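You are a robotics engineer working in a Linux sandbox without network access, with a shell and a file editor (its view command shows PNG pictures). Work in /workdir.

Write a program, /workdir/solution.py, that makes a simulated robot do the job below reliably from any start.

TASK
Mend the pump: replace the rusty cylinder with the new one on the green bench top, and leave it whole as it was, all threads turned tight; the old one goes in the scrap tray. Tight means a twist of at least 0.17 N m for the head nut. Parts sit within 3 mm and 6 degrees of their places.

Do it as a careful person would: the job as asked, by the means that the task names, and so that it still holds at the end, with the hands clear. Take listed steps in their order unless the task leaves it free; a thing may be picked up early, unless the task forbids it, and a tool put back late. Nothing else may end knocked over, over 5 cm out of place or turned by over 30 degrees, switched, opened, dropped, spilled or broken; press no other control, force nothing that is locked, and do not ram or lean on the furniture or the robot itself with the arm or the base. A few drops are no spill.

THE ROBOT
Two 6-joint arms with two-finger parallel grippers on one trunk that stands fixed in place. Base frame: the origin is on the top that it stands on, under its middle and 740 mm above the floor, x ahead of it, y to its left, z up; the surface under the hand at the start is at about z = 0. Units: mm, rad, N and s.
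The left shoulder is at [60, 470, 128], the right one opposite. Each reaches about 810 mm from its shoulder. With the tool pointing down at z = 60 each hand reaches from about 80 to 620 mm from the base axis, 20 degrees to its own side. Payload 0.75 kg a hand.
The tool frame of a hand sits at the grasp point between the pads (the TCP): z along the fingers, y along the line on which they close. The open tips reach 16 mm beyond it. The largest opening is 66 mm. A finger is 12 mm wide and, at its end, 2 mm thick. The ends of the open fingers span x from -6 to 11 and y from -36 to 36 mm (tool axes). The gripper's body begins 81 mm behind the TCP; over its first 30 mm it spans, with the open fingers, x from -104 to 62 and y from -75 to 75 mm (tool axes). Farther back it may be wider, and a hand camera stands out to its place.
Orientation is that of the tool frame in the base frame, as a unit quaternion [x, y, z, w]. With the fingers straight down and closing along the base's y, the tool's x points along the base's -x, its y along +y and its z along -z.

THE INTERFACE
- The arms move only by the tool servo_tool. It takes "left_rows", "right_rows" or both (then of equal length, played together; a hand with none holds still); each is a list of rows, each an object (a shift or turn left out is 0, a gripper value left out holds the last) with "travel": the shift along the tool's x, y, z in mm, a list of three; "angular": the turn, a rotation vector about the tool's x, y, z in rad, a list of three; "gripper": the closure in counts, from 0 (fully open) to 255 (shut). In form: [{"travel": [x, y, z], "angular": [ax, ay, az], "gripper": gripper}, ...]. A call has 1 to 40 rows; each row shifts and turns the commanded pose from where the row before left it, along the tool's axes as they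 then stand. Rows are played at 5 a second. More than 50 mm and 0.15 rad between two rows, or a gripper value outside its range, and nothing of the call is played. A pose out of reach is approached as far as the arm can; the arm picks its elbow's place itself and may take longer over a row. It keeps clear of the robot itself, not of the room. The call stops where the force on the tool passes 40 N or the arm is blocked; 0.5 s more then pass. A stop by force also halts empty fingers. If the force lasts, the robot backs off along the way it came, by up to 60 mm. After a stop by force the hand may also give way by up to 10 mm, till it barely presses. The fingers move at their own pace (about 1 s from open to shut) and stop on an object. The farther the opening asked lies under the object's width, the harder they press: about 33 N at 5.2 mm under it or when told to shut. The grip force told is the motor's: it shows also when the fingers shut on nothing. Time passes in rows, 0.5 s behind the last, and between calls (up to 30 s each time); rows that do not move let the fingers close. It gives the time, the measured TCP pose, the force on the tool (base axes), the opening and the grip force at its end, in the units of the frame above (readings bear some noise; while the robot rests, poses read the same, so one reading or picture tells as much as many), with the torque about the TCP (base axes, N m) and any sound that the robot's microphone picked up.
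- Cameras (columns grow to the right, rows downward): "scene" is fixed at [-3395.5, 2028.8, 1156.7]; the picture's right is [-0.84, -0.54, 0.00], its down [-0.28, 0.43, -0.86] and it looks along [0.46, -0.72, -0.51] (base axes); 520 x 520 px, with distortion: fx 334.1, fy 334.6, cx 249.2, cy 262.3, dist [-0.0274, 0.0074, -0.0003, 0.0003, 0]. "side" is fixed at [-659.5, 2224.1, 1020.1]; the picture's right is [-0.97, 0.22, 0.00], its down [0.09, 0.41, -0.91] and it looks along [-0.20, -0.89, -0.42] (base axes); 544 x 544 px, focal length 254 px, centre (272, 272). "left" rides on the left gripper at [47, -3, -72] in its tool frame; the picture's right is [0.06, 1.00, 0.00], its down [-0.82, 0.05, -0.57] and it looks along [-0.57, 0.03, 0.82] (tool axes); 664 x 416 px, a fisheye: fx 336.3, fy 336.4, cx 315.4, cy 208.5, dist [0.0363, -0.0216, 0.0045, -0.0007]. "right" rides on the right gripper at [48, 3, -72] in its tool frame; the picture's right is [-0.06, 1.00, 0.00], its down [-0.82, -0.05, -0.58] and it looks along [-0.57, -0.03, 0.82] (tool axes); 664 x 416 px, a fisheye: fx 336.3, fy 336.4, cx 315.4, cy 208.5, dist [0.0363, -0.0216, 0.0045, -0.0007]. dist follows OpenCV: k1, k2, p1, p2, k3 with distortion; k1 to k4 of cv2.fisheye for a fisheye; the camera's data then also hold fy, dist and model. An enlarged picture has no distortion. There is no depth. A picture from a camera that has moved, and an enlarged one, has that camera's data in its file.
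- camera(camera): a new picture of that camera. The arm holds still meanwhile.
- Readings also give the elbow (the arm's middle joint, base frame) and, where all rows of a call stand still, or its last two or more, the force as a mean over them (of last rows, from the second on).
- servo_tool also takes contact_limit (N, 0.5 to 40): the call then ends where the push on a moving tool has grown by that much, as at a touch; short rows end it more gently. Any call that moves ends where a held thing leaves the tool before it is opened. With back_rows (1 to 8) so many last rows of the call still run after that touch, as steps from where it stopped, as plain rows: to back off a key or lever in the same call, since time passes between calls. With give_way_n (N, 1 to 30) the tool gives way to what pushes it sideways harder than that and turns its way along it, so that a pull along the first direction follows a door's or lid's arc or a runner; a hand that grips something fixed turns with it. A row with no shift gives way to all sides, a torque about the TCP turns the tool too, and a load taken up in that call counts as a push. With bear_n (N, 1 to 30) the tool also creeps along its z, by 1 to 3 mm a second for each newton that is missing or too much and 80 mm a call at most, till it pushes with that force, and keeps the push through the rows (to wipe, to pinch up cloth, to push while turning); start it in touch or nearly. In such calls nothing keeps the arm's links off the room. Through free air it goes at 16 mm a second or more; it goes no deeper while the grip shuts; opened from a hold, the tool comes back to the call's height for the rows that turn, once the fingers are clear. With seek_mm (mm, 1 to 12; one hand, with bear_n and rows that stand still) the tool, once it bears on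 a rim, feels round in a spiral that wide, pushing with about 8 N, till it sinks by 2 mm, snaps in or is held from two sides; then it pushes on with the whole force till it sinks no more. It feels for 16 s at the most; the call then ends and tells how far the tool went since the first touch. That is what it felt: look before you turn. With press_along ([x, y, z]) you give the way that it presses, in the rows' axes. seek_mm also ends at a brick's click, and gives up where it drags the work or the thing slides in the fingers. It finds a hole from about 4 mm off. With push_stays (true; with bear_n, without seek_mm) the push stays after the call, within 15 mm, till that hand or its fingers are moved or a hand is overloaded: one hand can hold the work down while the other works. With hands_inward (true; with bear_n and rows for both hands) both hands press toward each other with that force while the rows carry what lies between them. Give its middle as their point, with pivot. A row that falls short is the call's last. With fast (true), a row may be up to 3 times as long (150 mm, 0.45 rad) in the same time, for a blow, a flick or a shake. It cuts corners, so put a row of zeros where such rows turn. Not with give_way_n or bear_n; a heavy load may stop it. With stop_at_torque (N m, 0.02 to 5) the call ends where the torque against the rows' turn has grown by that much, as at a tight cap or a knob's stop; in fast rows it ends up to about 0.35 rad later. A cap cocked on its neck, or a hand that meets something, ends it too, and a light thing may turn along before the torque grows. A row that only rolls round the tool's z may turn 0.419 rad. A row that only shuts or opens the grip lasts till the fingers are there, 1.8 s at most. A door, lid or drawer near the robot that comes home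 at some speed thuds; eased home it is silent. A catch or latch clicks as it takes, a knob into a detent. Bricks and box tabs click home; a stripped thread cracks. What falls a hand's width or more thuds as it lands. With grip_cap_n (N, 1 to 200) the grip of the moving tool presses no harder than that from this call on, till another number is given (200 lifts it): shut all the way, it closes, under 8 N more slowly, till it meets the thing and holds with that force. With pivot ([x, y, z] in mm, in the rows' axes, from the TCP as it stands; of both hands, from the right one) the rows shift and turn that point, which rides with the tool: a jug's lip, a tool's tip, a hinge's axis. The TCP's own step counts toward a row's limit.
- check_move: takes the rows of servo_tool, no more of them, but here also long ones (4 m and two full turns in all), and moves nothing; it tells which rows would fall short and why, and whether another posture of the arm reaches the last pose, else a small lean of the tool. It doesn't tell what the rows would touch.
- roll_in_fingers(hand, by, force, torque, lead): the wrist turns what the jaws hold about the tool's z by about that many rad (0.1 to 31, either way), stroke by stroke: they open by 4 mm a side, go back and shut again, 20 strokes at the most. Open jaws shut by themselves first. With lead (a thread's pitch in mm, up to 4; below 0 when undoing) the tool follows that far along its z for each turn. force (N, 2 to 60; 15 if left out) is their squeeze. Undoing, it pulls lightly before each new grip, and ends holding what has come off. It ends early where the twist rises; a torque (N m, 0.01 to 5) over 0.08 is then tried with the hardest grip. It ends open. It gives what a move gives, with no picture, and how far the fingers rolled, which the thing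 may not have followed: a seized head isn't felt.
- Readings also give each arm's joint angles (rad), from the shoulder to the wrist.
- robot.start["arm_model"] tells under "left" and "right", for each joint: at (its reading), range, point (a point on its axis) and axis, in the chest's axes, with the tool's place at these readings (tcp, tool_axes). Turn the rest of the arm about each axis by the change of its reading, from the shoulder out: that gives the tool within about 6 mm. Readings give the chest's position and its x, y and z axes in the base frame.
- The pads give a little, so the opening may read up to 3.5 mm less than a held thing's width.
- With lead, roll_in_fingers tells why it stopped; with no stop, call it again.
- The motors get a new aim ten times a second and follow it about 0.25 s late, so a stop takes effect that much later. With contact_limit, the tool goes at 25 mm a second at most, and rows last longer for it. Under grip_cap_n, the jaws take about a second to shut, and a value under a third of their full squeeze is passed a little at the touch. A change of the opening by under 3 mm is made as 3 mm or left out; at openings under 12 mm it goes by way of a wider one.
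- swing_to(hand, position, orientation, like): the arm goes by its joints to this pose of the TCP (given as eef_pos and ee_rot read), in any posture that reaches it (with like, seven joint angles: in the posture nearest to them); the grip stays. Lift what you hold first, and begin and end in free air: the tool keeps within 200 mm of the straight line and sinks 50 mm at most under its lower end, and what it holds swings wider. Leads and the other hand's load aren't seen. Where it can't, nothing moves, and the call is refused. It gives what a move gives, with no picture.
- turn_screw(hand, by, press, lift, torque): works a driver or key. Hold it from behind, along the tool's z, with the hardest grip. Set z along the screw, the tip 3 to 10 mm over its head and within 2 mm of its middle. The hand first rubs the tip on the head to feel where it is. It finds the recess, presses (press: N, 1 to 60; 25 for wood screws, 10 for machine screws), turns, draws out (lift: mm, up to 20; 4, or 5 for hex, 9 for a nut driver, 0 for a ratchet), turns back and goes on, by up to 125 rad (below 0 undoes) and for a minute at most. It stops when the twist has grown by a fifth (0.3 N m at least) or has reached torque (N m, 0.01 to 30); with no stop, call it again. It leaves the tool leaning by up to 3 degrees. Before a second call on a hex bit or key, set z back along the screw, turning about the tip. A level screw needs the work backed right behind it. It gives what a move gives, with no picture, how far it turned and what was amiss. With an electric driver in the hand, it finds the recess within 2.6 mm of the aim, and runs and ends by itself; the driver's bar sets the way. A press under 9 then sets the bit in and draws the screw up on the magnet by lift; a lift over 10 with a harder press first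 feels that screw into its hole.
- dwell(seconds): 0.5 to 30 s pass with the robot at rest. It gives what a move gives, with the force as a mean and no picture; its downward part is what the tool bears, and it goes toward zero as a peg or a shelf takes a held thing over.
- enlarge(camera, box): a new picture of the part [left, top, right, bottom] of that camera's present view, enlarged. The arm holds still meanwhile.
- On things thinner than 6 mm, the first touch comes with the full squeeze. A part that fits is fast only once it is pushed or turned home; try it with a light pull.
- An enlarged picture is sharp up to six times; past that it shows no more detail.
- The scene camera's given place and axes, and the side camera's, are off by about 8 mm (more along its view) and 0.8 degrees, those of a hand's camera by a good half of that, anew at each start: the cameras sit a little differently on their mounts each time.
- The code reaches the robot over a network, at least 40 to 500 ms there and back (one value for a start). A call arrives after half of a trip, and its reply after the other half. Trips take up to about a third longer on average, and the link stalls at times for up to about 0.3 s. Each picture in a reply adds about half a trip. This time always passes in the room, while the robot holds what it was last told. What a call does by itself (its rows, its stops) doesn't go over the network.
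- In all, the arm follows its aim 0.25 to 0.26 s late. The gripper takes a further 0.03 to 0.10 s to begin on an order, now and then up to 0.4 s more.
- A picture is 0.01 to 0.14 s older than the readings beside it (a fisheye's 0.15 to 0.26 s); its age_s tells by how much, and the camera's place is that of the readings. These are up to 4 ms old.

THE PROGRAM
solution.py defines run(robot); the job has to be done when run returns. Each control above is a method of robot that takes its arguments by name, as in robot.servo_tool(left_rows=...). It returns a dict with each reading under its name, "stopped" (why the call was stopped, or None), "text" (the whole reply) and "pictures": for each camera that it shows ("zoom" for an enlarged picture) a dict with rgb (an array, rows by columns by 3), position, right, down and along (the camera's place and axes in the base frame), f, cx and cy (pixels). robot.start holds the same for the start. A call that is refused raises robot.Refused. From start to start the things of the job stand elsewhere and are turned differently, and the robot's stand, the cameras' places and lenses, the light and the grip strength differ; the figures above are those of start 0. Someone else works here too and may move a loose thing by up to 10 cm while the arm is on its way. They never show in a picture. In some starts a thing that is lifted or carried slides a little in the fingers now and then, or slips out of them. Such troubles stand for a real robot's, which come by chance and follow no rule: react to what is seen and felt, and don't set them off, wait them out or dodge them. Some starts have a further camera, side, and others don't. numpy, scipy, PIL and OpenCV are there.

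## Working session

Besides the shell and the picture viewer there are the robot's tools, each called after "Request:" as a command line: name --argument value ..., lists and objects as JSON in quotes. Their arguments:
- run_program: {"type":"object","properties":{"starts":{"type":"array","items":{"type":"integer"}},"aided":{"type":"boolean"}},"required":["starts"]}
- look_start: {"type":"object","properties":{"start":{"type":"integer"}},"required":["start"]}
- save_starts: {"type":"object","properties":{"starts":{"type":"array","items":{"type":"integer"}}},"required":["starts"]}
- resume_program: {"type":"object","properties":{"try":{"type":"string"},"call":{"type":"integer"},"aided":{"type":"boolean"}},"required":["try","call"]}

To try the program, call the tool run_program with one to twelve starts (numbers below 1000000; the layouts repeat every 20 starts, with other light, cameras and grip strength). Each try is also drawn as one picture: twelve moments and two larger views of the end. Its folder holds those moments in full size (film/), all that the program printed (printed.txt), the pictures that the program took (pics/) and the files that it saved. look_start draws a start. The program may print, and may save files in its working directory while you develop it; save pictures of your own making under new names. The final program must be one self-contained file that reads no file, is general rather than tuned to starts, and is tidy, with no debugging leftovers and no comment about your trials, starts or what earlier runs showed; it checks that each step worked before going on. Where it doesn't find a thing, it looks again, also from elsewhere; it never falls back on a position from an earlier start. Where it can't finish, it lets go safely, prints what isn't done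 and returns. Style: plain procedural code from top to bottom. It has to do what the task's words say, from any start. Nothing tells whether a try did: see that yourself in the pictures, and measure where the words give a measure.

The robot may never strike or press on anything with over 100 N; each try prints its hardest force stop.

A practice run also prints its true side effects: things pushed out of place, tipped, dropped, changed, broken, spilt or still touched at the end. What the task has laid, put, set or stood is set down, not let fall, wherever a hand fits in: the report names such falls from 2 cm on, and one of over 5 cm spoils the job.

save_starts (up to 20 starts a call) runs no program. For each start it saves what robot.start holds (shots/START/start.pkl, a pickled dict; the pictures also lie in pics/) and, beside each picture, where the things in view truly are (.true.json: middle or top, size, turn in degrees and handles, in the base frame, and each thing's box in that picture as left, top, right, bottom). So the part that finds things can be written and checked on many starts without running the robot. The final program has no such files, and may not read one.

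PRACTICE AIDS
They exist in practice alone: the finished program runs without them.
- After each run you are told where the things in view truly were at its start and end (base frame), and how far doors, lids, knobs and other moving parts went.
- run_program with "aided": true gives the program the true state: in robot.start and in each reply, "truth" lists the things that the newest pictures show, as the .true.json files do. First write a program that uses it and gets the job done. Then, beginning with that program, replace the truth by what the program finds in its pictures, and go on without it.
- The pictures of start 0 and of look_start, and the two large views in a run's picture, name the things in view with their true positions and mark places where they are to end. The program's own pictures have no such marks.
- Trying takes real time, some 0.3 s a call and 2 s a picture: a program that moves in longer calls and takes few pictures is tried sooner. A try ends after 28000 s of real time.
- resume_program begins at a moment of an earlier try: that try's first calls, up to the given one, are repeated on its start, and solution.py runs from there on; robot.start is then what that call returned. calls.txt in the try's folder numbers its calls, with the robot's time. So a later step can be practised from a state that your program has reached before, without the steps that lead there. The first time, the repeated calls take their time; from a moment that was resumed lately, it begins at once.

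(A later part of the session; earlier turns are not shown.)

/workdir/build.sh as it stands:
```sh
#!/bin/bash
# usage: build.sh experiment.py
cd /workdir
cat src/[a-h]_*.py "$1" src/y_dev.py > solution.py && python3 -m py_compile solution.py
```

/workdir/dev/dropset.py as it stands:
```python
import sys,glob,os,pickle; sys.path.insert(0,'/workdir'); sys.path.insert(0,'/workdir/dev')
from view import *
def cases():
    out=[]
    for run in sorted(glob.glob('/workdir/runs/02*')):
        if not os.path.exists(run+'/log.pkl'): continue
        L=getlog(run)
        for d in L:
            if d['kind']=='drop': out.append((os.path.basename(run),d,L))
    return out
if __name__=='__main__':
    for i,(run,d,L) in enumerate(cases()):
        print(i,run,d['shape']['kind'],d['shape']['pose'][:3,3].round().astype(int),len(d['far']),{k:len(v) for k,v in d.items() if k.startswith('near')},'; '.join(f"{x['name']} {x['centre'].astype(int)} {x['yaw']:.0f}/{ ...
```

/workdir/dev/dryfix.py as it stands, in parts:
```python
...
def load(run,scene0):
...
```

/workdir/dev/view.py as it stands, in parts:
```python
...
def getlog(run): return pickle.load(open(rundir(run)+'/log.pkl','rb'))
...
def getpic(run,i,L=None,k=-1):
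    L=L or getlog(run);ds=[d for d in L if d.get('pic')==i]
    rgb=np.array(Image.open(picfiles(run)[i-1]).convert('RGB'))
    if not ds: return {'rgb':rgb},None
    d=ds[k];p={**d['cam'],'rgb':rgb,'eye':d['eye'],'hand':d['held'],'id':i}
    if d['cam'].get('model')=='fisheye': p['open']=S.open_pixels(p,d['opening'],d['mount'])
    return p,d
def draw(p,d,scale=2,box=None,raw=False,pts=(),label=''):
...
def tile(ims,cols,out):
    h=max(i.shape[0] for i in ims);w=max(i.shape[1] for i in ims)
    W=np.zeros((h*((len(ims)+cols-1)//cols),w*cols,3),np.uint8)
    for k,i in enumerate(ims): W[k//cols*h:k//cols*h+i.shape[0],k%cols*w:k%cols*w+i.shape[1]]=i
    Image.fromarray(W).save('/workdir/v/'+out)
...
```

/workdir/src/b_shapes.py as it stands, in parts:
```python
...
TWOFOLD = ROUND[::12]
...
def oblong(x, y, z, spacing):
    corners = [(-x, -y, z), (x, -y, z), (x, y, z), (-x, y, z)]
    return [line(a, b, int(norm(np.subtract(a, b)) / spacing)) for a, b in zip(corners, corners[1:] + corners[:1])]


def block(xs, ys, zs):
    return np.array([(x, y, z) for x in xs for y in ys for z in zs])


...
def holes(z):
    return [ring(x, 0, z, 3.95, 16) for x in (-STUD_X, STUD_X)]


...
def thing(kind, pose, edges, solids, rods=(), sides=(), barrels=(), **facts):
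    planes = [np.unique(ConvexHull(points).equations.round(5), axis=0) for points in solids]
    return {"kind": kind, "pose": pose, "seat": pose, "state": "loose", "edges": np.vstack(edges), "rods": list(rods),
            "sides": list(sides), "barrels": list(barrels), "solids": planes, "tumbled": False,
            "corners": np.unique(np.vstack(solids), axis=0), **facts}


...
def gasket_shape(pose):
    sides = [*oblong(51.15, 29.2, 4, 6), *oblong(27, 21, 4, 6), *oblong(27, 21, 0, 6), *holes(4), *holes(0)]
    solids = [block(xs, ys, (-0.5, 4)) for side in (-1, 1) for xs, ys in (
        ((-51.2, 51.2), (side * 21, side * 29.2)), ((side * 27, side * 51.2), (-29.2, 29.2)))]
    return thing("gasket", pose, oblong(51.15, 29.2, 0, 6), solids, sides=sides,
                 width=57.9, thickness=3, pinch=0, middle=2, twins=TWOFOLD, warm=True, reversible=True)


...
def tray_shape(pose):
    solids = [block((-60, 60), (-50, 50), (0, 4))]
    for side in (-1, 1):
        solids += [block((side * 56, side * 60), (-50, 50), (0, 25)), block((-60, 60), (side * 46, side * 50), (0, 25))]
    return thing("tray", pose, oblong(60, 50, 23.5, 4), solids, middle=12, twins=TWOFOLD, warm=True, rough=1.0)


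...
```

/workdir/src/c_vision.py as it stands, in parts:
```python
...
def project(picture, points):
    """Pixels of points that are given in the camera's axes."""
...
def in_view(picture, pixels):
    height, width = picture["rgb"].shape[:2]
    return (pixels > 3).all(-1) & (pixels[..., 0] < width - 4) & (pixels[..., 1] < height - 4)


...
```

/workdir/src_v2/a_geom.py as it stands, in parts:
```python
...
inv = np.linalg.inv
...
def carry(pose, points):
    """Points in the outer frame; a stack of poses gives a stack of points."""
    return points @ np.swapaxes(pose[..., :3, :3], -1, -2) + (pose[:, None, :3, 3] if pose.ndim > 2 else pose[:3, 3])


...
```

```bash
cd /workdir && cat src/h_steps.py src/y_dev.py dev/full.py dev/stress.py
```

```text
# ---------------------------------------------------------------- nuts

STROKE = 3.8
SNUG, TIGHT = 0.08, 0.24


def rolls(angle):
    """Rows that turn the wrist alone, anticlockwise seen from above."""
    count = int(abs(angle) / 0.41) + 1
    return [{"angular": [0, 0, -angle / count]}] * count


def turn_wrist(arm, rows, **options):
    """Play rows that only roll and grip."""
    arm["aim"] = arm["aim"] - np.eye(6)[5] * sum(row["angular"][2] for row in rows if "angular" in row)
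    send(arm, rows, **options)


def rolls_to(arm, yaw):
    return rolls(yaw - heading(arm, tool_pose(arm)))


def first_yaw(arm):
    """Where an undoing stroke begins; the strokes keep the hand's bracket away from the trunk."""
    return -STROKE / 2 - 0.37 * arm["side"]


def on_stud(arm, nut, height):
    """A nut's pose so high over its seat, turned so that the camera sees the pump."""
    return upright(nut["seat"][:3, 3] + (0, 0, height), -arm["side"] * np.pi / 2)


def centre_on(arm, nut):
    """Set the open fingers round a nut on its stud."""
    target = nut["pose"] @ pinch(nut)
    turn_wrist(arm, rolls_to(arm, heading(arm, target)))
    move(arm, target, pace=5)
    look(arm)
    truth(LAST[0], nut)  # DEV
    settle(arm, target)


def unscrew(arm, nut):
    """Turn a nut off its stud, and end holding it above."""
    nut["pose"], nut["state"] = upright(nut["pose"][:3, 3], first_yaw(arm)), "fixed"
    close_in(arm, nut, pinch(nut), nut["width"])
    nut["state"], loose = "loose", counts(nut["width"] + 10)
    for strokes in (11, 3, 3):
        for _ in range(strokes):
            turn_wrist(arm, [{"gripper": 255}, *rolls(STROKE), {}, {"gripper": loose}, *rolls(-STROKE)])
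        nut["pose"] = on_stud(arm, nut, THREAD)
        centre_on(arm, nut)
        grab(arm, nut, nut["width"])
        held = tool_pose(arm)
        move(arm, shifted(held, z=5), pace=2, free=False)
        say("  pull", mm(gap(held, tool_pose(arm))), slack(arm))  # DEV
        if tool_pose(arm)[2, 3] > held[2, 3] + 2.5:
            nut["screwed"] = False
            lift_off(arm)
            return
        let_go(arm)
        move(arm, on_stud(arm, nut, THREAD / 2) @ pinch(nut), pace=5)
        turn_wrist(arm, rolls_to(arm, first_yaw(arm)))
    raise Setback("a nut does not come off")


def start_nut(arm, nut):
    """Set the held nut on its stud and run it down to about a turn above its seat."""
    bring_over(arm, on_stud(arm, nut, STUD_TOP - NUT_Z), 20)
    put_on(arm, on_stud(arm, nut, THREAD), STUD_TOP, 1)
    let_go(arm)
    nut["screwed"], nut["twists"], loose = True, [], counts(nut["width"] + 10)
    for stroke in range(10):
        if stroke % 3 == 0:
            nut["pose"] = on_stud(arm, nut, THREAD - PITCH * (stroke + 0.5) * STROKE / (2 * np.pi))
            centre_on(arm, nut)
        if stroke < 9:
            turn_wrist(arm, [*rolls_to(arm, first_yaw(arm) + STROKE), {"gripper": 255}])
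            turn_wrist(arm, [*rolls(-STROKE), {}, {"gripper": loose}], stop_at_torque=0.2)


def twist(arm):
    """The torque with which the work resists a clockwise turn of the wrist."""
    name, reply = arm["name"], arm["reply"]
    return -Rotation.from_quat(reply[name + "_ee_rot"]).as_matrix()[:, 2] @ reply[name + "_ft_torque"]


def tighten(arm, nut, goal):
    """Turn a nut on in small steps until the twist is so much over that of free running, and look that it is down."""
    twists, rise, snug = nut["twists"], 0, bool(nut["twists"])
    for _ in range(5):
        turn_wrist(arm, rolls_to(arm, first_yaw(arm) + STROKE))
        set_fingers(arm, 0)
        while rise < goal and heading(arm, tool_pose(arm)) > first_yaw(arm):
            turn_wrist(arm, rolls(-0.1 if snug or rise > 0.07 else -0.3))
            twists.append(twist(arm))
            rise = np.mean(twists[-2:]) - min(np.median(twists[:9]), 0.1)
        say("tighten", np.round(twists, 2), arm["opening"])  # DEV
        set_fingers(arm, nut["width"] + 16)
        if rise >= goal:
            draw_back(arm, 45)
            nut["pose"] = on_stud(arm, nut, 0)
            if spot([look(arm)], arm["scene"], nut) and seated(nut):
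                return
            break
    nut["pose"] = on_stud(arm, nut, 0)
    raise Setback("a nut does not draw down")


# ---------------------------------------------------------------- the steps

PIPE_LEAN = 0.25


def fetch(arm, shape):
    """Pick a part up by its usual hold."""
    make_ready(arm, shape)
    if shape.get("screwed"):
        unscrew(arm, shape)
    else:
        pick_up(arm, shape, pinch(shape))


def on_pump(shape):
    return shape["state"] != "riding" and carry(shape["pose"], shape["corners"])[:, 2].max() > CYLINDER_Z + 5


def put_aside(arm, shape):
    if shape.get("screwed"):
        shape["pose"] = on_stud(arm, shape, 0)
    make_ready(arm, shape)
    if on_pump(shape):
        place = first_deliverable(arm, shape, pinch(shape), free_places(arm, shape, pinch(shape)))
        if place is None:
            raise Trouble(f"there is no free place for the {shape['kind']}")
        fetch(arm, shape)
        bring_over(arm, place)
        set_down(arm, place)


def pipe_rests(side, lying):
    """The poses of the pipe with its bar across the nuts of a head."""
    return [shifted(turn @ lying, *((0, side * HEAD_Y, NUT_Z + NUT_H + 5) - (turn @ lying)[:3, 3])) for turn in TWOFOLD]


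def park_pipe(near, far):
    """Pull the pipe out of both ports, or take it from where it has fallen, and hang it on the good head's nuts."""
    pipe, side = far["scene"]["pipe"], far["side"]
    rest = pipe_rests(side, np.eye(4))[0]
    for _ in range(4):
        miss = np.abs(pipe["pose"][:3, 3] - rest[:3, 3])
        if not pipe["tumbled"] and (miss < (20, 10, 4)).all() and abs(pipe["pose"][1, 0]) < 0.3:
            return
        if seated(pipe):
            pipe["pose"] = upright(pipe["pose"][:3, 3], -side * np.pi / 2)
            pick_up(far, pipe, pinch(pipe, PIPE_LEAN))
            move(far, shifted(tool_pose(far), y=side * 50, z=10))
            bring_over(far, rest, 12)
            set_down(far, rest)
        elif not set_right((far, near), pipe, np.eye(3)[2], lambda arm, hold, lying: pipe_rests(side, lying)):
            rearrange(far, pipe)
    raise Setback("the pipe does not come to hang")


def strip_head(near, far):
    """Put the parts above the rusty cylinder on the bench."""
    scene, side = near["scene"], near["side"]
    for name in (("nut", side, -1), ("nut", side, 1), *((kind, side) for kind in ("cover", "gasket", "valve", "plate"))):
        if on_pump(scene[name]):
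            put_aside(near, scene[name])


def scrap_cylinder(near, far):
    """Take the rusty cylinder off its piston and stand it in the tray."""
    old, tray = near["scene"]["cylinder", near["side"]], near["scene"]["tray"]
    if (np.abs(carry(inv(tray["pose"]), middle_of(old))) < (35, 25, 36)).all():
        return
    make_ready(near, old)
    poses = upright((*tray["pose"][:2, 3], 4)) @ ROUND
    rooms = room_for(near, hand_balls(66), poses @ pinch(old), old)
    order = np.argsort([abs(heading(near, pose)) - room for pose, room in zip(poses, rooms.clip(max=20))])
    place = first_deliverable(near, old, pinch(old), list(poses[order]))
    if place is None:
        raise Trouble("the tray is out of reach")
    fetch(near, old)
    bring_over(near, place, 90)
    confirm(near, tray)
    set_down(near, upright((*tray["pose"][:2, 3], 4), yaw_of(place)))


def cylinder_way(arm, seat):
    """A cylinder comes down beside the studs and passes between them, with the fingers above their tops."""
    beside = shifted(seat, y=arm["side"] * 75)
    return [shifted(beside, z=STUD_TOP + 20 - CYLINDER_Z), shifted(beside, z=68), shifted(seat, z=68)]


def plan_cylinder(arms, new):
    """Choose the hand, its lean and its yaws with which the new cylinder gets from the bench onto the piston."""
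    options = []
    for arm in () if new["tumbled"] else arms:
        for lean in (0, 0.2, 0.35, 0.5, 0.6):
            hold = pinch(new, lean)
            seat = upright(new["seat"][:3, 3], -arm["side"] * 0.6 * (lean > 0))
            way = [pose @ hold for pose in (*cylinder_way(arm, seat), seat)]
            if any(joints_for(arm, pose, arm["joints"]) is None for pose in way):
                continue
            poses = upright(new["pose"][:3, 3]) @ ROUND
            rooms = room_for(arm, hand_balls(66), poses @ hold, new)
            for index in np.argsort([5 * abs(heading(arm, pose) + arm["side"]) for pose in poses] - rooms.clip(max=35)):
                start = shifted(poses[index] @ hold, z=30)
                if rooms[index] > 0 and joints_for(arm, start, arm["joints"]) is not None and reachable(arm, [
                        *approach(arm, {**new, "pose": poses[index]}, hold),
                        *route(arm, start, way[0], balls_with(new, inv(hold), 66), new), *way[1:]]):
                    options.append((min(rooms[index], 20) - 30 * lean + 5 * (arm is arms[0]), arm, hold, poses[index], seat))
                    say("  option", arm["name"], lean, round(rooms[index]), round(np.degrees(yaw_of(poses[index]))))  # DEV
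                    break
    return max(options, key=lambda option: option[0])[1:] if options else None


def fit_cylinder(near, far):
    """Bring the new cylinder onto the piston."""
    new = near["scene"]["new"]
    if seated(new):
        return
    uncover(near, new)
    plan = plan_cylinder((near, far), new)
    if plan is None:
        rearrange(near, new)
        raise Setback("the new cylinder had to be stood elsewhere")
    arm, hold, new["pose"], seat = plan
    pick_up(arm, new, hold)
    first, *way = cylinder_way(arm, seat)
    bring_over(arm, first, 0)
    for pose in way:
        check_grip(arm)
        move(arm, with_load(arm, pose), pace=12)
    put_on(arm, seat, PISTON_TOP - 1)
    leave_seated(arm)
    move(arm, shifted(tool_pose(arm), y=arm["side"] * 50, z=60))


def build_head(near, far):
    """Put the valve plate, the valve, the gasket and the cover back."""
    for kind, entry in (("plate", STUD_TOP - 1), ("valve", PLATE_Z + 4), ("gasket", STUD_TOP - 1), ("cover", STUD_TOP - 5)):
        shape = near["scene"][kind, near["side"]]
        if shape["state"] != "riding" and not seated(shape):
            fetch(near, shape)
            bring_over(near, upright((*shape["seat"][:2, 3], entry)), 20)
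            put_on(near, shape["seat"], entry)
            leave_seated(near)
        if kind in ("cover", "gasket") and shape["state"] == "loose":
            shape["state"] = "fixed"


def fit_nuts(near, far):
    """Bring both nuts down on the cover before either is made tight."""
    for end, goal in ((-1, SNUG), (1, TIGHT), (-1, TIGHT)):
        nut = near["scene"]["nut", near["side"], end]
        reached = nut.get("reached", 0)
        if reached < goal:
            nut["reached"] = 0
            if reached:
                close_in(near, nut, pinch(nut), nut["width"])
            else:
                fetch(near, nut)
                start_nut(near, nut)
            tighten(near, nut, goal)
            nut["reached"] = goal


def watch_pipe(arm):
    """Two pictures of the ports from either side of the pump."""
    side, pictures = arm["side"], []
    views = [hand_at((-90, side * 200, 300), -side * 1.15, 0.55), hand_at((110, side * 200, 300), -side * 2.1, 0.5)]
    for view in sorted(views, key=lambda view: norm(gap(tool_pose(arm), view)[:3])):
        if norm(gap(tool_pose(arm), view)[:3]) > 20:
            move(arm, *between(arm, tool_pose(arm), view), pace=45)
        pictures.append(look(arm))
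    return pictures


def fit_pipe(near, far):
    """One hand brings the pipe over the ports while the other watches its legs."""
    scene, side = far["scene"], far["side"]
    pipe = scene["pipe"]
    ports = np.array([scene["gasket", end]["pose"][:2, 3] for end in (side, -side)])
    seat = upright((*ports.mean(0), PIPE_Z), np.arctan2(*(ports[1] - ports[0])[::-1]))
    if seated(pipe):
        return
    park_pipe(near, far)
    face(far, pipe, PIPE_LEAN)
    pick_up(far, pipe, pinch(pipe, PIPE_LEAN))
    high = shifted(seat, z=STUD_TOP + 22 + LEG - PIPE_Z)
    bring_over(far, shifted(high, y=side * 50), 0)
    move(far, with_load(far, high))
    put_on(far, seat, PORT_TOP + LEG, 12, lambda: watch_pipe(near))
    let_go(far)
    draw_back(far)
    pipe["pose"] = seat
    if not (spot(watch_pipe(near), scene, pipe) and seated(pipe)):
        lose(pipe)
        raise Setback("the pipe does not sit right")


# ---------------------------------------------------------------- the job

def withdraw(arm):
    """Take a hand out of whatever it was at."""
    tool = tool_pose(arm)
    if tool[2, 3] < 280 and min(room_for(arm, balls_of(arm), [tool]), headroom(balls_of(arm), tool)) < 20:
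        if arm["load"]:
            lift_off(arm)
        else:
            set_fingers(arm, min(arm["opening"] + 14, 66))
            follow(arm, joint_path(arm, [backed(tool, 50)], 12) or [arm["joints"]] * 2)
    stand_by(arm)


def lay_down(arm, far):
    """Put down what a hand holds, as level as it can be without a new grip."""
    load, hold = arm["load"], inv(arm["grip"])
    check_grip(arm)
    if load["kind"] == "pipe" and not load["tumbled"]:
        places = pipe_rests(far["side"], np.eye(4))
    else:
        places = free_places(arm, load, hold, hand_at((0, 0, 0)) @ arm["grip"] if load["tumbled"] else np.eye(4))
    place = first_deliverable(arm, load, hold, places)
    if place is None:
        raise Trouble(f"there is no free place for the {load['kind']}")
    bring_over(arm, place)
    set_down(arm, place)


def find_again(arms, shape):
    """Search for a lost thing; a gasket or a valve may be hidden by the part that fell with it."""
    scene, point = arms[0]["scene"], middle_of(shape)
    mate = scene.get(({"gasket": "cover", "valve": "plate"}.get(shape["kind"]), arms[0]["side"]))
    if shape["kind"] == "gasket" and seated(mate):
        shape.update(pose=mate["pose"], state="loose", tumbled=False)
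    elif not hunt(arms, shape, point):
        covered = mate and (shape["kind"] == "gasket" or mate["tumbled"])
        if covered:
            point = middle_of(mate)
            rearrange(arms[0], mate)
        if not (covered and hunt(arms, shape, point)):
            hunt_everywhere(arms, shape)
    if mate and norm(middle_of(shape) - middle_of(shape, mate["pose"])) < 2 and not (shape["tumbled"] or mate["tumbled"]):
        stack(*((shape, mate) if shape["kind"] == "gasket" else (mate, shape)))
    if shape["kind"] == "nut":
        shape["screwed"] = on_pump(shape) and norm((shape["pose"] - shape["seat"])[:2, 3]) < 3


def recover(arms):
    """Get both hands clear, find what is lost and put down what is held."""
    for arm in arms:
        withdraw(arm)
    for shape in sorted(arms[0]["scene"].values(), key=lambda shape: shape["kind"] in ("gasket", "valve")):
        if shape["state"] == "lost":
            find_again(arms, shape)
    for arm in sorted(arms, key=lambda arm: arm["load"] is not None):
        if arm["load"]:
            lay_down(arm, arms[1])
        stand_by(arm)


def persist(step, arms):
    """Do a step, and after each setback take it up again from how things then are."""
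    for attempt in range(10):
        try:
            if attempt:
                recover(arms)
            return step(*arms)
        except Setback as setback:
            print(f"Setback: {setback}.")
            say("SETBACK", step.__name__, setback)  # DEV
            checkpoint(f"call{DEV['calls']}", arms)  # DEV
    raise Trouble("there were too many setbacks")


def take_stock(arms):
    """Find the pump, its rusty head, the tray and the new cylinder; put first the arm on the rusty head's side."""
    scene, views = arms[0]["scene"], []
    for arm in arms:
        stand_by(arm)
    for arm in arms:
        views.append(survey(arm))
        map_bench(arm, views[-1], [scene["body"]])
    set_origin(arms[0])  # DEV
    arms.sort(key=lambda arm: -rustiness(scene, views[0] + views[1], arm["side"]))
    old = scene["cylinder", arms[0]["side"]]
    old["warm"] = True
    for name, shape in (("tray", tray_shape(np.eye(4))), ("new", cylinder_shape(old["seat"]))):
        scene[name], shape["state"] = shape, "lost"
        if not any(see_standing(scene, pictures, shape) for pictures in (views[0] + views[1], *views)):
            hunt_everywhere(arms, shape)
        map_bench(arms[0], [], [shape])


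def new_arms(robot):
    scene, bench = whole_pump(), {"bare": np.zeros(CELLS.shape[:2], bool), "free": np.zeros(CELLS.shape[:2])}
    arms = [new_arm(robot, name, scene, bench) for name in ("left", "right")]
    arms[0]["other"], arms[1]["other"] = arms[::-1]
    DEV["arms"] = arms  # DEV
    return arms


STEPS = (park_pipe, strip_head, scrap_cylinder, fit_cylinder, build_head, fit_nuts, fit_pipe)


# ---------------------------------------------------------------- dev harness
import pickle, time, copy, traceback
np.set_printoptions(suppress=True, precision=2, linewidth=200)
LOG = []
LAST = [None]
DEV = {"calls": 0, "pics": 0, "clock": 0, "fuse": None, "out": []}


def mm(step):
    return f"{np.round(step[:3], 1)} {np.degrees(step[3:]).round(1)}"


def say(*a):
    DEV["out"].append(f"[{DEV['calls']} p{DEV['pics']}] " + " ".join(str(x) for x in a))


def light(v):
    return {k: x for k, x in v.items() if k not in ("rider", "bare")}


def trace(kind, arm, picture, text, extra=()):
    if kind != "locate" or float(text.split()[0]) < 0.7 or DEV.get("loud"):
        say("  ", kind, arm["name"], text)
    LOG.append({"kind": kind, "hand": arm["name"], "pic": picture.get("id"), "call": DEV["calls"], "text": text,
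                "eye": picture["eye"].copy(), "mount": arm["mount"], "opening": arm["opening"], "joints": arm["joints"],
                "cam": {k: v for k, v in picture.items() if k in ("f", "fy", "cx", "cy", "dist", "model")},
                "scene": {k: light(v) for k, v in arm["scene"].items() if v["state"] in ("fixed", "loose")},
                "held": [light(v) for v in picture["hand"]],
                "extra": [light(v) for v in extra], "truth": picture.get("truth")})


class Spy:
    def __init__(self, robot):
        self.robot, self.start, self.Refused = robot, robot.start, robot.Refused

    def __getattr__(self, name):
        def call(**k):
            dropped = None
            for arm in DEV.get("arms", []):
                key = arm["name"] + "_rows"
                if name == "servo_tool" and key in k and arm["load"] and DEV["fuse"] is not None:
                    for i, row in enumerate(k[key]):
                        DEV["fuse"] -= norm(row.get("travel", [0, 0, 0]))
                        if DEV["fuse"] < 0:
                            k[key] = k[key][:i] + [{**row, "gripper": counts(arm["opening"] + 12)}] + k[key][i + 1:i + 3]
                            DEV["fuse"], dropped = None, key
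                            break
            r = getattr(self.robot, name)(**k)
            DEV["calls"] += 1
            if dropped:
                r["stopped"] = "DEV DROP: the held thing left the tool"
            for c in r["pictures"].values():
                DEV["pics"] += 1
                c["id"] = DEV["pics"]
                c["truth"] = r.get("truth")
                LAST[0] = c
            DEV["clock"] = r.get("clock", DEV["clock"])
            odd = [l for l in r["text"].split("\n") if not l.startswith(("clock", "left_", "right_", "chest", "stops so far", "left joints", "right joints", "truth", "every row"))]
            if name not in ("camera", "enlarge") and (odd or r["stopped"]):
                say("  !", name, r["stopped"] or "", [o for o in odd if o != r["stopped"]])
            LOG.append({"kind": "call", "name": name, "call": DEV["calls"], "args": k,
                        "reply": {a: b for a, b in r.items() if a not in ("pictures", "text", "truth")}})
            return r
        return call


def dump(path, state):
    with open(path, "wb") as f:
        p = pickle.Pickler(f)
        p.persistent_id = lambda o: "ROBOT" if isinstance(o, Spy) else None
        p.dump((state, DEV.get("origin")))


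def checkpoint(name, state):
    dump(f"ck_{name}.pkl", state)
    say("CHECKPOINT", name)


def restore(path, robot):
    with open(path, "rb") as f:
        p = pickle.Unpickler(f)
        p.persistent_load = lambda i: robot
        state, DEV["origin"] = p.load()
        return state


ALIAS = {"nut": ["head nut"], "gasket": ["head gasket", "head cover"], "cover": ["head cover"], "plate": ["valve plate", "outlet valve"],
         "valve": ["outlet valve"], "pipe": ["copper pipe"], "cylinder": ["cylinder", "rusty cylinder"], "tray": ["scrap tray"]}


def set_origin(arm):
    o = -arm["calibration"][:2]
    DEV["origin"] = np.array([round((o[0] - 25) / 50) * 50 + 25, round((o[1] - 30) / 50) * 50 + 30, 0])
    say("origin", DEV["origin"], o)


def true_things(picture, kind):
    t = picture.get("truth") or []
    if isinstance(t, dict):
        t = t.get("things", [])
    o = DEV.get("origin", np.zeros(3))
    t = [{**x, "centre": np.subtract(x["centre"], o)} for x in t if x["name"] in ALIAS[kind]]
    return [x for x in t if abs(x["centre"][1] + 95) > 2 or kind == "pipe" or x["centre"][2] < 120 or x["tilt"] > 3]


def truth(picture, shape):
    t = true_things(picture, shape["kind"])
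    if t:
        say("   truth", "; ".join(f"{x['name']} {x['centre'].astype(int)} {x['yaw']:.0f}/{x['tilt']}" for x in t))


def slack(arm):
    return f"F {arm['reply'][arm['name'] + '_ft_force']} slack {((arm['aim'] - arm['joints']) * 1000).round().astype(int)} open {arm['opening']}"


def run(robot):
    try:
        main(Spy(robot))
    except BaseException as e:
        say(traceback.format_exc())
        print("EXC", repr(e)[:100])
    LOG.append({"kind": "end", "pics": DEV["pics"]})
    pickle.dump(LOG, open("log.pkl", "wb"))
    open("dev.txt", "w").write("\n".join(DEV["out"]) + "\n")
def main(robot):
    arms = new_arms(robot)
    take_stock(arms)
    checkpoint("survey", arms)
    for step in STEPS:
        persist(step, arms)
        checkpoint(step.__name__, arms)
    for arm in arms:
        stand_by(arm)
    print("done")
RATE = 0.35
def arm_stress(robot, arms):
    global lift_off
    rng = np.random.default_rng(int(abs(robot.start["left_eef_pos"][0]) * 10 + abs(robot.start["right_eef_pos"][1]) * 1000))
    plain, seen = lift_off, set()
    def lift_off(arm):
        key = (DEV["step"], id(arm["load"]))
        DEV["fuse"] = None
        if key not in seen and arm["load"]["kind"] not in ("valve", "cover") and rng.random() < RATE:
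            DEV["fuse"] = rng.uniform(45, 220)
        seen.add(key)
        plain(arm)


def main(robot):
    arms = new_arms(robot)
    take_stock(arms)
    checkpoint("survey", arms)
    arm_stress(robot, arms)
    for step in STEPS:
        DEV["step"] = step.__name__
        persist(step, arms)
        checkpoint(step.__name__, arms)
    for arm in arms:
        stand_by(arm)
    print("done")
```

```bash
cd /workdir && cat dev/view.py dev/standtest.py dev/dryfix.py dev/dry.py && ls runs | tail -30 && python3 - <<'E'
import json,glob
for f in sorted(glob.glob('shots/*/pics/000_scene.true.json'))[:3]+sorted(glob.glob('shots/*/*.true.json'))[:1]:
    d=json.load(open(f))
    for t in (d if isinstance(d,list) else d.get('things',[])):
        if 'tray' in t['name']: print(f,t)
E
```

```text
"""usage: view.py run out cols scale spec...   spec = picid[:x0,y0,x1,y1][:raw]  (pictures shown rotated by 180)"""
import sys,glob,os,pickle; sys.path.insert(0,'/workdir')
import numpy as np,cv2
from PIL import Image
import solution as S
np.set_printoptions(suppress=True,precision=2,linewidth=200)
def rundir(run):
    return run if os.path.isdir(run) else sorted(glob.glob(f'/workdir/runs/{run}*'))[0]
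def getlog(run): return pickle.load(open(rundir(run)+'/log.pkl','rb'))
def picfiles(run):
    fs=sorted(glob.glob(rundir(run)+'/pics/*.png'),key=lambda f:int(os.path.basename(f).split('_')[0]))
    n=[d for d in getlog(run) if d['kind']=='end']
    return fs[-n[0]['pics']:] if n else [f for f in fs if not os.path.basename(f).startswith('000')]
def getpic(run,i,L=None,k=-1):
    L=L or getlog(run);ds=[d for d in L if d.get('pic')==i]
    rgb=np.array(Image.open(picfiles(run)[i-1]).convert('RGB'))
    if not ds: return {'rgb':rgb},None
    d=ds[k];p={**d['cam'],'rgb':rgb,'eye':d['eye'],'hand':d['held'],'id':i}
    if d['cam'].get('model')=='fisheye': p['open']=S.open_pixels(p,d['opening'],d['mount'])
    return p,d
def draw(p,d,scale=2,box=None,raw=False,pts=(),label=''):
    im=p['rgb'];H,W=im.shape[:2];x0,y0,x1,y1=box or (0,0,W,H)
    im=cv2.resize(im[y0:y1,x0:x1],None,fx=scale,fy=scale,interpolation=cv2.INTER_CUBIC)
    sets=list(pts)
    if d and not raw:
        scr=[*d['scene'].values(),*d['held']]
        for shapes,col in((list(d['scene'].values()),(0,255,0)),(d['held'],(0,200,255)),(d['extra'],(255,0,255))):
            if shapes: sets.append((S.visible_edges(p,shapes,scr if col!=(255,0,255) else scr+d['extra'])[:,:3],col))
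        sets.append((S.visible_edges(p,d['held'][:1],[])[:,:3],(0,200,255)))
    for P,col in sets:
        if len(P)==0: continue
        for u,v in S.project(p,S.carry(S.inv(p['eye']),np.atleast_2d(P))):
            if abs(u)<3000 and abs(v)<3000: cv2.circle(im,(int(((u-x0+.5)*scale-.5)*16),int(((v-y0+.5)*scale-.5)*16)),14,col,-1,cv2.LINE_AA,4)
    im=np.ascontiguousarray(im[::-1,::-1])
    cv2.putText(im,label,(4,14),0,.45,(255,255,0))
    return im
def tile(ims,cols,out):
    h=max(i.shape[0] for i in ims);w=max(i.shape[1] for i in ims)
    W=np.zeros((h*((len(ims)+cols-1)//cols),w*cols,3),np.uint8)
    for k,i in enumerate(ims): W[k//cols*h:k//cols*h+i.shape[0],k%cols*w:k%cols*w+i.shape[1]]=i
    Image.fromarray(W).save('/workdir/v/'+out)
if __name__=='__main__':
    run,out,cols,scale=sys.argv[1:5];L=getlog(run);ims=[];box0=None;raw0=False
    for spec in sys.argv[5:]:
        if spec.startswith('box='): box0=tuple(map(int,spec[4:].split(',')));continue
        if spec=='raw': raw0=True;continue
        a=spec.split(':');box=box0;raw=raw0 or 'raw' in a
        for q in a[1:]:
            if ',' in q: box=tuple(map(int,q.split(',')))
        ids=range(int(a[0].split('-')[0]),int(a[0].split('-')[-1])+1)
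        for i in ids:
            p,d=getpic(run,i,L);ims.append(draw(p,d,float(scale),box,raw,label=f"p{i} {d['kind']+' '+d['text'][:12] if d else ''}"))
    tile(ims,int(cols),out)
from findtest import *
import json
for run in sys.argv[1:]:
    L=getlog(run);ids=[d['pic'] for d in L if d['kind']=='locate'][:12];P,_=pics(run,ids,L);scene=S.whole_pump()
    tr={x['name']:x for d in L[:200] if d.get('truth') for x in (d['truth'] if isinstance(d['truth'],list) else d['truth']['things'])}
    st=pickle.Unpickler(open(rundir(run)+'/ck_survey.pkl','rb'));st.persistent_load=lambda i:None;org=st.load()[1]
    out=[]
    for name,shape in (('scrap tray',S.tray_shape(np.eye(4))),('cylinder',S.cylinder_shape(scene['cylinder',1]['seat']))):
        shape['state']='lost';S.DEV['out'].clear();t=time.time();S.see_standing(scene,P,shape)
        cs=[np.subtract(x['centre'],org) for d in L[:120] if d.get('truth') for x in d['truth'] if x['name']==name and x['centre'][2]<60]
        out.append(f"{time.time()-t:.0f}s {len(S.DEV['out'])} {S.DEV['out'][-1][19:]} {shape['state']} err {(shape['pose'][:2,3]-cs[0][:2]).round() if cs else None}")
    print(run,*out,sep=' | ',flush=True)
from findtest import *
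import dry, traceback
D={**pickle.load(open('/tmp/poses0.pkl','rb')),**pickle.load(open('/tmp/poses1.pkl','rb'))}
S.confirm=lambda *a:None
def load(run,scene0):
    arms=list(S.restore(f'/workdir/runs/{run}/ck_survey.pkl',dry.Fake()))
    L=getlog(run);ids=[d['pic'] for d in L if d['kind']=='locate'][:12];P,_=pics(run,ids,L)
    scene={}
    for key,v in scene0.items():
        scene[key]=S.pump_body() if v['kind']=='body' else MK[v['kind']](v['seat'])
        scene[key].update(pose=v['pose'],state=v['state'])
        if v['kind']=='gasket': S.stack(scene[key],S.cover_shape(v['pose']))
    bench={"bare": np.zeros(S.CELLS.shape[:2], bool)}
    for a,pp in zip(arms,(P[:6],P[6:])):
        a.update(scene=scene,bench=bench);S.map_bench(a,pp,[scene['body']]+[s for s in S.restore(f'/workdir/runs/{run}/ck_survey.pkl',None)[0]['scene'].values() if s['kind'] in('tray','cylinder')])
    return arms
names=sorted(D,key=float)
for name in (names[int(sys.argv[1])::2] if sys.argv[1] in '01' else sys.argv[1:]):
    run,kind,pose,scene0=D[name]
    try: near,far=load(run,scene0)
    except Exception as e: print(name,'load',repr(e)[:60]);continue
    shape=MK[kind](np.eye(4));shape['pose']=pose;S.come_to_rest(shape,0.11);near['scene']['pipe' if kind=='pipe' else 'x']=shape
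    if kind=='pipe': shape['seat']=S.upright((0,0,S.PIPE_Z),np.pi/2)
    S.DEV['out'].clear();t=time.time();res='ok';where=S.middle_of(shape).round().astype(int)
    try: S.park_pipe(near,far) if kind=='pipe' else S.make_ready(near,shape)
    except S.Trouble as e: res=repr(e)
    except Exception: res=traceback.format_exc()[-600:]
    print(name,kind,where,f'{time.time()-t:.0f}s',res,*['\n      '+l.split('right ',1)[1] for l in S.DEV['out'] if 'set right' in l],flush=True)
"""kinematic dry run with a fake robot"""
import sys,pickle,time; sys.path.insert(0,'/workdir')
import numpy as np
import solution as S
class Fake:
    def check_move(self,**k):
        assert len(list(k.values())[0])<=40
        return {"text":"every row is in reach"}
ROWS=[0]
def send(arm,rows,**o):
    ROWS[0]+=len(rows)
    arm['joints']=arm['aim'].copy()
    for r in rows:
        if 'gripper' in r: arm['opening']=66*(1-r['gripper']/255)
S.send=send
_grab=S.grab
def grab(arm,shape,width):
    sf=S.set_fingers; S.set_fingers=lambda a,o: a.__setitem__('opening',width)
    _grab(arm,shape,width); S.set_fingers=sf
S.grab=grab
S.look=lambda arm,wide=False:None
S.spot=lambda *a:True
def check_grip(arm,p=None): arm['load']['pose']=S.tool_pose(arm)@arm['grip']
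S.check_grip=check_grip
S.truth=lambda *a:None
S.slack=lambda a:''
S.learn_friction=lambda *a:None
def press_to(arm,pose,beyond,pace=2.5):
    S.move(arm,S.with_load(arm,pose),pace=pace);return 0
S.press_to=press_to
def tighten(arm,nut,goal):
    S.draw_back(arm,45);nut['pose']=S.on_stud(arm,nut,0)
S.tighten=tighten
def load_old(run):
    scene0,known,arms,side=S.restore(f'/workdir/runs/{run}/ck_survey.pkl',Fake())
    scene=S.whole_pump();bench={'known':known}
    scene['tray']=S.tray_shape(scene0['tray']['pose']);scene['new']=S.cylinder_shape(scene['cylinder',1]['seat']);scene['new']['pose']=scene0['new']['pose']
    S.map_bench(bench,scene,[])
    for a,o in zip(arms,arms[::-1]): a.update(scene=scene,bench=bench,other=o)
    return arms
if __name__=='__main__':
    for run in sys.argv[1:]:
        near,far=load_old(run);S.DEV['out'].clear();out=[]
        for step in (S.park_pipe,S.strip_head,S.scrap_cylinder,S.fit_cylinder,S.build_head,S.fit_nuts,S.fit_pipe):
            t=time.time();ROWS[0]=0
            try: step(near,far)
            except S.Trouble as e: out.append(f'{step.__name__} FAIL {e}');break
            out.append(f'{time.time()-t:.1f}s/{ROWS[0]}')
            if step is S.strip_head: out.append(str([near['scene'][k]['pose'][:2,3].round().astype(int).tolist() for k in (('nut',1,-1),('nut',1,1),('gasket',1),('plate',1))]))
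        print(run,*out,[l[15:] for l in S.DEV['out'] if 'option' in l][:3])
018_start30
018_start31
018_start32
018_start33
019_start40
019_start54
019_start55
019_start56
019_start57
019_start58
020_start55
021_start40
021_start54
021_start56
021_start57
021_start58
021_start59
022_start60
022_start61
022_start74
022_start75
022_start76
022_start77
023_start62
023_start63
023_start64
023_start65
023_start66
023_start67
024_start41
shots/0/pics/000_scene.true.json {'name': 'scrap tray', 'centre': [317.0, 217.0, 13.0], 'size': [120.0, 100.0, 25.0], 'yaw': -122.0, 'tilt': 0, 'foot_top_z': [0.0, 25.0], 'box': [46, 178, 58, 184]}
shots/1/pics/000_scene.true.json {'name': 'scrap tray', 'centre': [213.0, 317.0, 13.0], 'size': [120.0, 100.0, 25.0], 'yaw': -95.0, 'tilt': 0, 'foot_top_z': [0.0, 25.0], 'box': [361, 235, 371, 241]}
```

```bash
cd /workdir && export OMP_NUM_THREADS=1 && cat dev/findtest.py && cat > dev/trayview.py <<'E'
from findtest import *
import view
ims=[]
for run,which in (('023_start62',None),('023_start63',None),('022_start60',None),('024_start41',None)):
    L=getlog(run);best=[]
    for d in L:
        if d.get('pic') and 'tray' in d.get('scene',{}) and d['kind']=='locate':
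            t=d['scene']['tray'];p={**d['cam'],'rgb':np.zeros((416,664,3))}
            px=S.project(p,S.carry(S.inv(d['eye']),S.carry(t['pose'],t['corners'])))
            if S.in_view(p,px).all() and px[:,1].max()<260: best.append((np.ptp(px,axis=0).prod(),d['pic'],px))
    best.sort(key=lambda b:-b[0])
    _,i,px=best[0];c=px.mean(0).astype(int);x0,y0=np.clip(c-(110,80),0,(444,256))
    p,d=getpic(run,i,L);ims.append(draw(p,d,3,(x0,y0,x0+220,y0+160),label=f'{run} {i}'))
tile(ims,2,'tray.png')
E
cd dev && python3 trayview.py
```

```text
from dropset import *
import time
MK={'nut':S.nut_shape,'gasket':S.gasket_shape,'cover':S.cover_shape,'plate':S.plate_shape,'valve':S.valve_shape,'cylinder':S.cylinder_shape,'pipe':S.pipe_shape,'tray':S.tray_shape}
KIND={'head nut':'nut','head gasket':'gasket','head cover':'cover','valve plate':'plate','outlet valve':'valve','cylinder':'cylinder','rusty cylinder':'cylinder','copper pipe':'pipe'}
def up(v): return {'sides':[],'barrels':[],'tumbled':False,**v}
def pics(run,ids,L):
    out=[]
    for n in ids:
        p,e=getpic(run,n,L);p['hand']=[up(h) for h in p['hand']];out.append(p)
    return out,{k:up(v) for k,v in e['scene'].items()}
def items():
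    out=[]
    for i,(run,d,L) in enumerate(cases()):
        for k,x in enumerate(d['truth']):
            if x['centre'][2]>-50: out.append((f'{i}.{k}',run,d,L,k,x))
    return out
def centre(shape,pose):
    c=shape['corners'];return S.carry(pose,(c.min(0)+c.max(0))/2)
if __name__=='__main__':
    for name,run,d,L,k,x in items():
        if sys.argv[1:] and name not in sys.argv[1:] and KIND[x['name']] not in sys.argv[1:]: continue
        shape=MK[KIND[x['name']]](d['shape']['seat']);P,scene=pics(run,d['far'],L);t=time.time()
        if x['name'].startswith('rusty'): shape['warm']=True
        poses=np.vstack([S.resting_poses(scene,shape,d['shape']['pose'][:3,3],220),S.seated_poses(shape)])
        fits=S.pick_out(P,scene,shape,poses)
        show=lambda fits:' | '.join(f"{S.norm(centre(shape,f['pose'])-x['centre']):.0f}mm {np.degrees(S.tilt_of(f['pose'])):.0f} {f['share']:.2f} {f['count']}" for f in fits)
        near=d.get(f'near{k}',d.get('near0'));txt=''
        if near:
            N,_=pics(run,near,L)
            txt='NEAR '+show(S.pick_out(N,scene,shape,np.vstack([S.resting_poses(scene,shape,x['centre'],8),*([S.jolted(np.tile(fits[0]['pose']@S.pose_of((0,0,shape['middle'])),(500,1,1)),2,.05)] if fits and S.norm(centre(shape,fits[0]['pose'])-x['centre'])<20 else [])]))[:2])
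        print(name,shape['kind'],x['tilt'],f'{time.time()-t:.0f}s',show(fits[:2]),txt,flush=True)Traceback (most recent call last):
  File "/workdir/dev/trayview.py", line 13, in <module>
    p,d=getpic(run,i,L);ims.append(draw(p,d,3,(x0,y0,x0+220,y0+160),label=f'{run} {i}'))
                                   ~~~~^^^^^^^^^^^^^^^^^^^^^^^^^^^^^^^^^^^^^^^^^^^^^^^^
  File "/workdir/dev/view.py", line 28, in draw
    if shapes: sets.append((S.visible_edges(p,shapes,scr if col!=(255,0,255) else scr+d['extra'])[:,:3],col))
                            ~~~~~~~~~~~~~~~^^^^^^^^^^^^^^^^^^^^^^^^^^^^^^^^^^^^^^^^^^^^^^^^^^^^^^
  File "/workdir/solution.py", line 394, in visible_edges
    edges = np.vstack([outline(shape, eye) for shape in shapes])
                       ~~~~~~~^^^^^^^^^^^^
  File "/workdir/solution.py", line 378, in outline
    if shape["tumbled"]:
       ~~~~~^^^^^^^^^^^
KeyError: 'tumbled'
```

View /workdir/v/tray.png

```text
The path /workdir/v/tray.png does not exist. Please provide a valid path.
```

```bash
cd /workdir && export OMP_NUM_THREADS=1 && sed -i 's/ims.append(draw(p,d,3,(x0,y0,x0+220,y0+160),label=f.{run} {i}.))/t=up(d["scene"]["tray"]);ims.append(draw(p,None,3,(x0,y0,x0+220,y0+160),pts=[(S.carry(t["pose"],np.vstack(S.oblong(60,50,25,8))[:,:3]),(0,255,0))],label=f"{run} {i}"))/' dev/trayview.py && cd dev && python3 trayview.py
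```

```text
Traceback (most recent call last):
  File "/workdir/dev/trayview.py", line 12, in <module>
    _,i,px=best[0];c=px.mean(0).astype(int);x0,y0=np.clip(c-(110,80),0,(444,256))
           ~~~~^^^
IndexError: list index out of range
```

View /workdir/v/tray.png

```text
The path /workdir/v/tray.png does not exist. Please provide a valid path.
```

```bash
cd /workdir && export OMP_NUM_THREADS=1 && sed -i 's/    best.sort(key/    if not best: continue\n    best.sort(key/; s/px\[:,1\].max()<260/px[:,1].max()<330/' dev/trayview.py && cd dev && python3 trayview.py
```

```text
(no output)
```

View /workdir/v/tray.png

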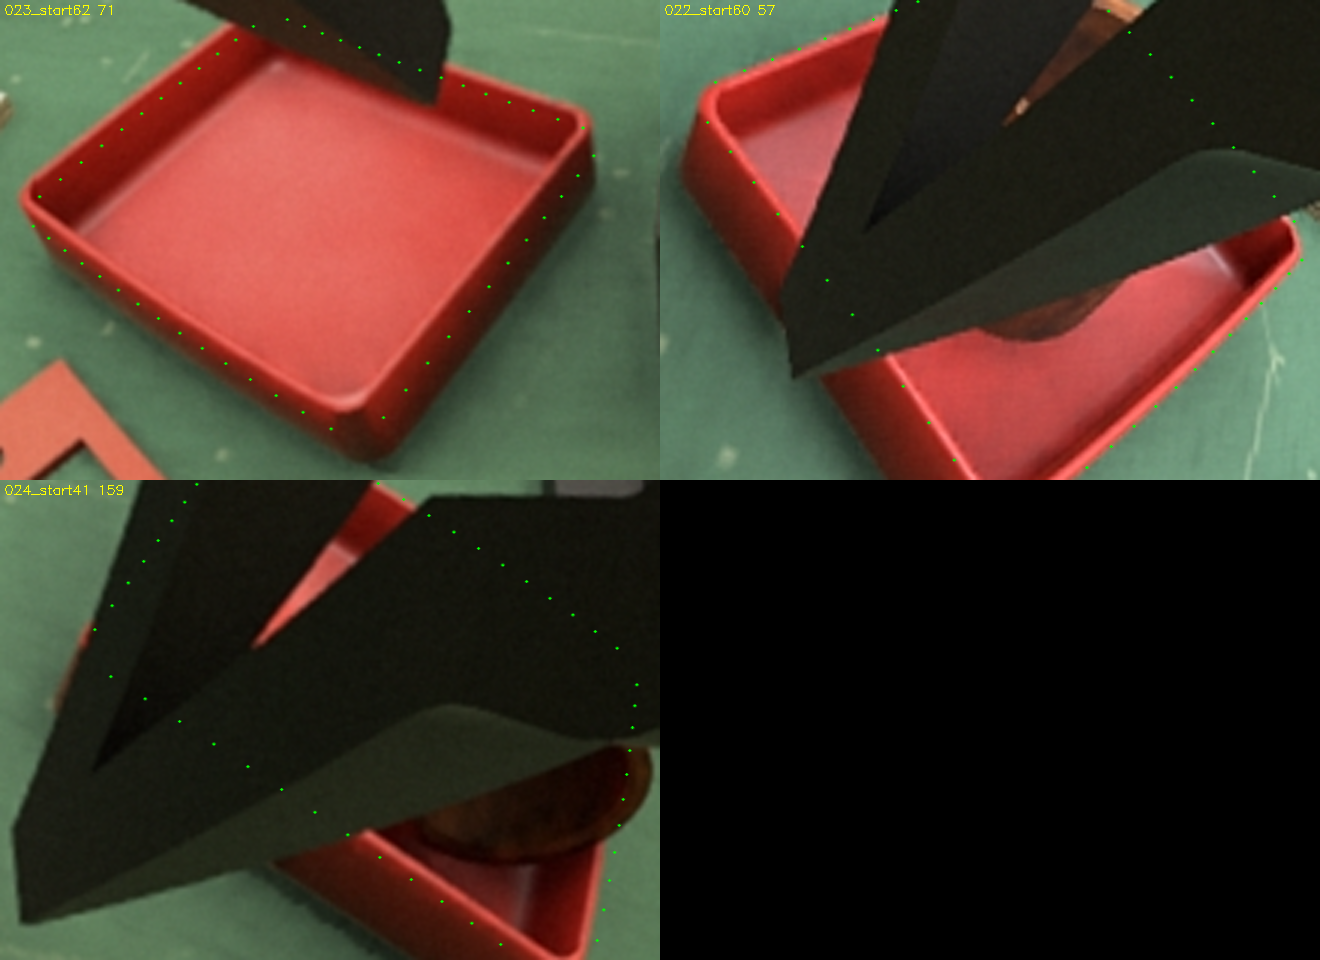

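```bash
cd /workdir && export OMP_NUM_THREADS=1 && python3 - <<'E'
import re
p='src/b_shapes.py';s=open(p).read()
s=s.replace('''    return thing("tray", pose, oblong(60, 50, 23.5, 4), solids, middle=12, twins=TWOFOLD, warm=True, rough=1.0)''',
'''    edges = np.vstack([*oblong(59.9, 49.9, 24.9, 5), *oblong(56.9, 46.9, 24.9, 5), *oblong(59.9, 49.9, 0.5, 8)])
    straight = (np.abs(edges[:, :2]) < (52, 42)).any(1)
    return thing("tray", pose, [edges[straight]], solids, middle=12, twins=TWOFOLD, warm=True, rough=0.5)''')
s=s.replace('''block((side * 56, side * 60), (-50, 50), (0, 25)), block((-60, 60), (side * 46, side * 50), (0, 25))''','''block((side * 57, side * 60), (-50, 50), (0, 25)), block((-60, 60), (side * 47, side * 50), (0, 25))''')
s=s.replace('''    sides = [*oblong(51.15, 29.2, 4, 6), *oblong(27, 21, 4, 6), *oblong(27, 21, 0, 6), *holes(4), *holes(0)]
''','''    edges = [*oblong(51.15, 29.2, 0, 6), *oblong(27, 21, 4, 4), *holes(4)]
    sides = [*oblong(51.15, 29.2, 4, 6), *oblong(27, 21, 0, 6), *holes(0)]
''').replace('''thing("gasket", pose, oblong(51.15, 29.2, 0, 6), solids''','''thing("gasket", pose, edges, solids''')
open(p,'w').write(s)
E
./build.sh dev/full.py && cd dev && (python3 standtest.py 023_start62 023_start63 023_start64 023_start65 023_start66 023_start67 024_start41 018_start29 & python3 standtest.py 022_start60 022_start61 022_start74 022_start75 022_start76 022_start77 021_start54 021_start56 ; wait)
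```

```text
022_start60 | 15s 1 ray 0.72 996 [143. 237.  11.] 1 loose err [ 1. -0.] | 9s 1 ylinder 0.74 913 [182. 104.  25.] 0 loose err [-0. -0.]
023_start62 | 16s 1 ray 0.82 657 [-36. 293.  12.] 0 loose err [ 0. -0.] | 9s 1 ylinder 0.71 353 [ -61. -256.   25.] 0 loose err [0. 0.]
022_start61 | 15s 1 ray 0.81 735 [ 88. 288.  12.] 1 loose err [-0.  1.] | 8s 1 ylinder 0.67 490 [  54. -249.   25.] 0 loose err [-0.  0.]
022_start74 | 16s 1 ray 0.81 1230 [158. 186.  12.] 1 loose err [-0.  0.] | 9s 1 ylinder 0.71 263 [ -55. -286.   25.] 0 loose err [ 0. -1.]
022_start75 | 16s 1 ray 0.83 682 [ 42. 294.  12.] 0 loose err [0. 0.] | 9s 1 ylinder 0.65 292 [  -6. -252.   26.] 0 loose err [ 0. -0.]
022_start76 | 15s 1 ray 0.84 758 [  4. 283.  12.] 1 loose err [-0.  0.] | 9s 1 ylinder 0.73 864 [122. 177.  25.] 0 loose err [ 0. -0.]
022_start77 | 15s 1 ray 0.81 814 [ 68. 264.  12.] 1 loose err [-1. -0.] | 8s 1 ylinder 0.71 554 [121.  25.  25.] 1 loose err [-0. -0.]
021_start54 | 16s 1 ray 0.76 1158 [158. 186.  12.] 1 loose err [0. 0.] | 9s 1 ylinder 0.59 235 [ -53. -285.   25.] 5 loose err [2. 0.]
021_start56 | 15s 1 ray 0.84 748 [  4. 283.  13.] 1 loose err [-0.  0.] | 9s 1 ylinder 0.74 894 [122. 177.  25.] 0 loose err [ 0. -0.]Traceback (most recent call last):
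  File "/workdir/dev/standtest.py", line 6, in <module>
    st=pickle.Unpickler(open(rundir(run)+'/ck_survey.pkl','rb'));st.persistent_load=lambda i:None;org=st.load()[1]
                        ~~~~^^^^^^^^^^^^^^^^^^^^^^^^^^^^^^^^^^^
FileNotFoundError: [Errno 2] No such file or directory: '/workdir/runs/023_start63/ck_survey.pkl'
```

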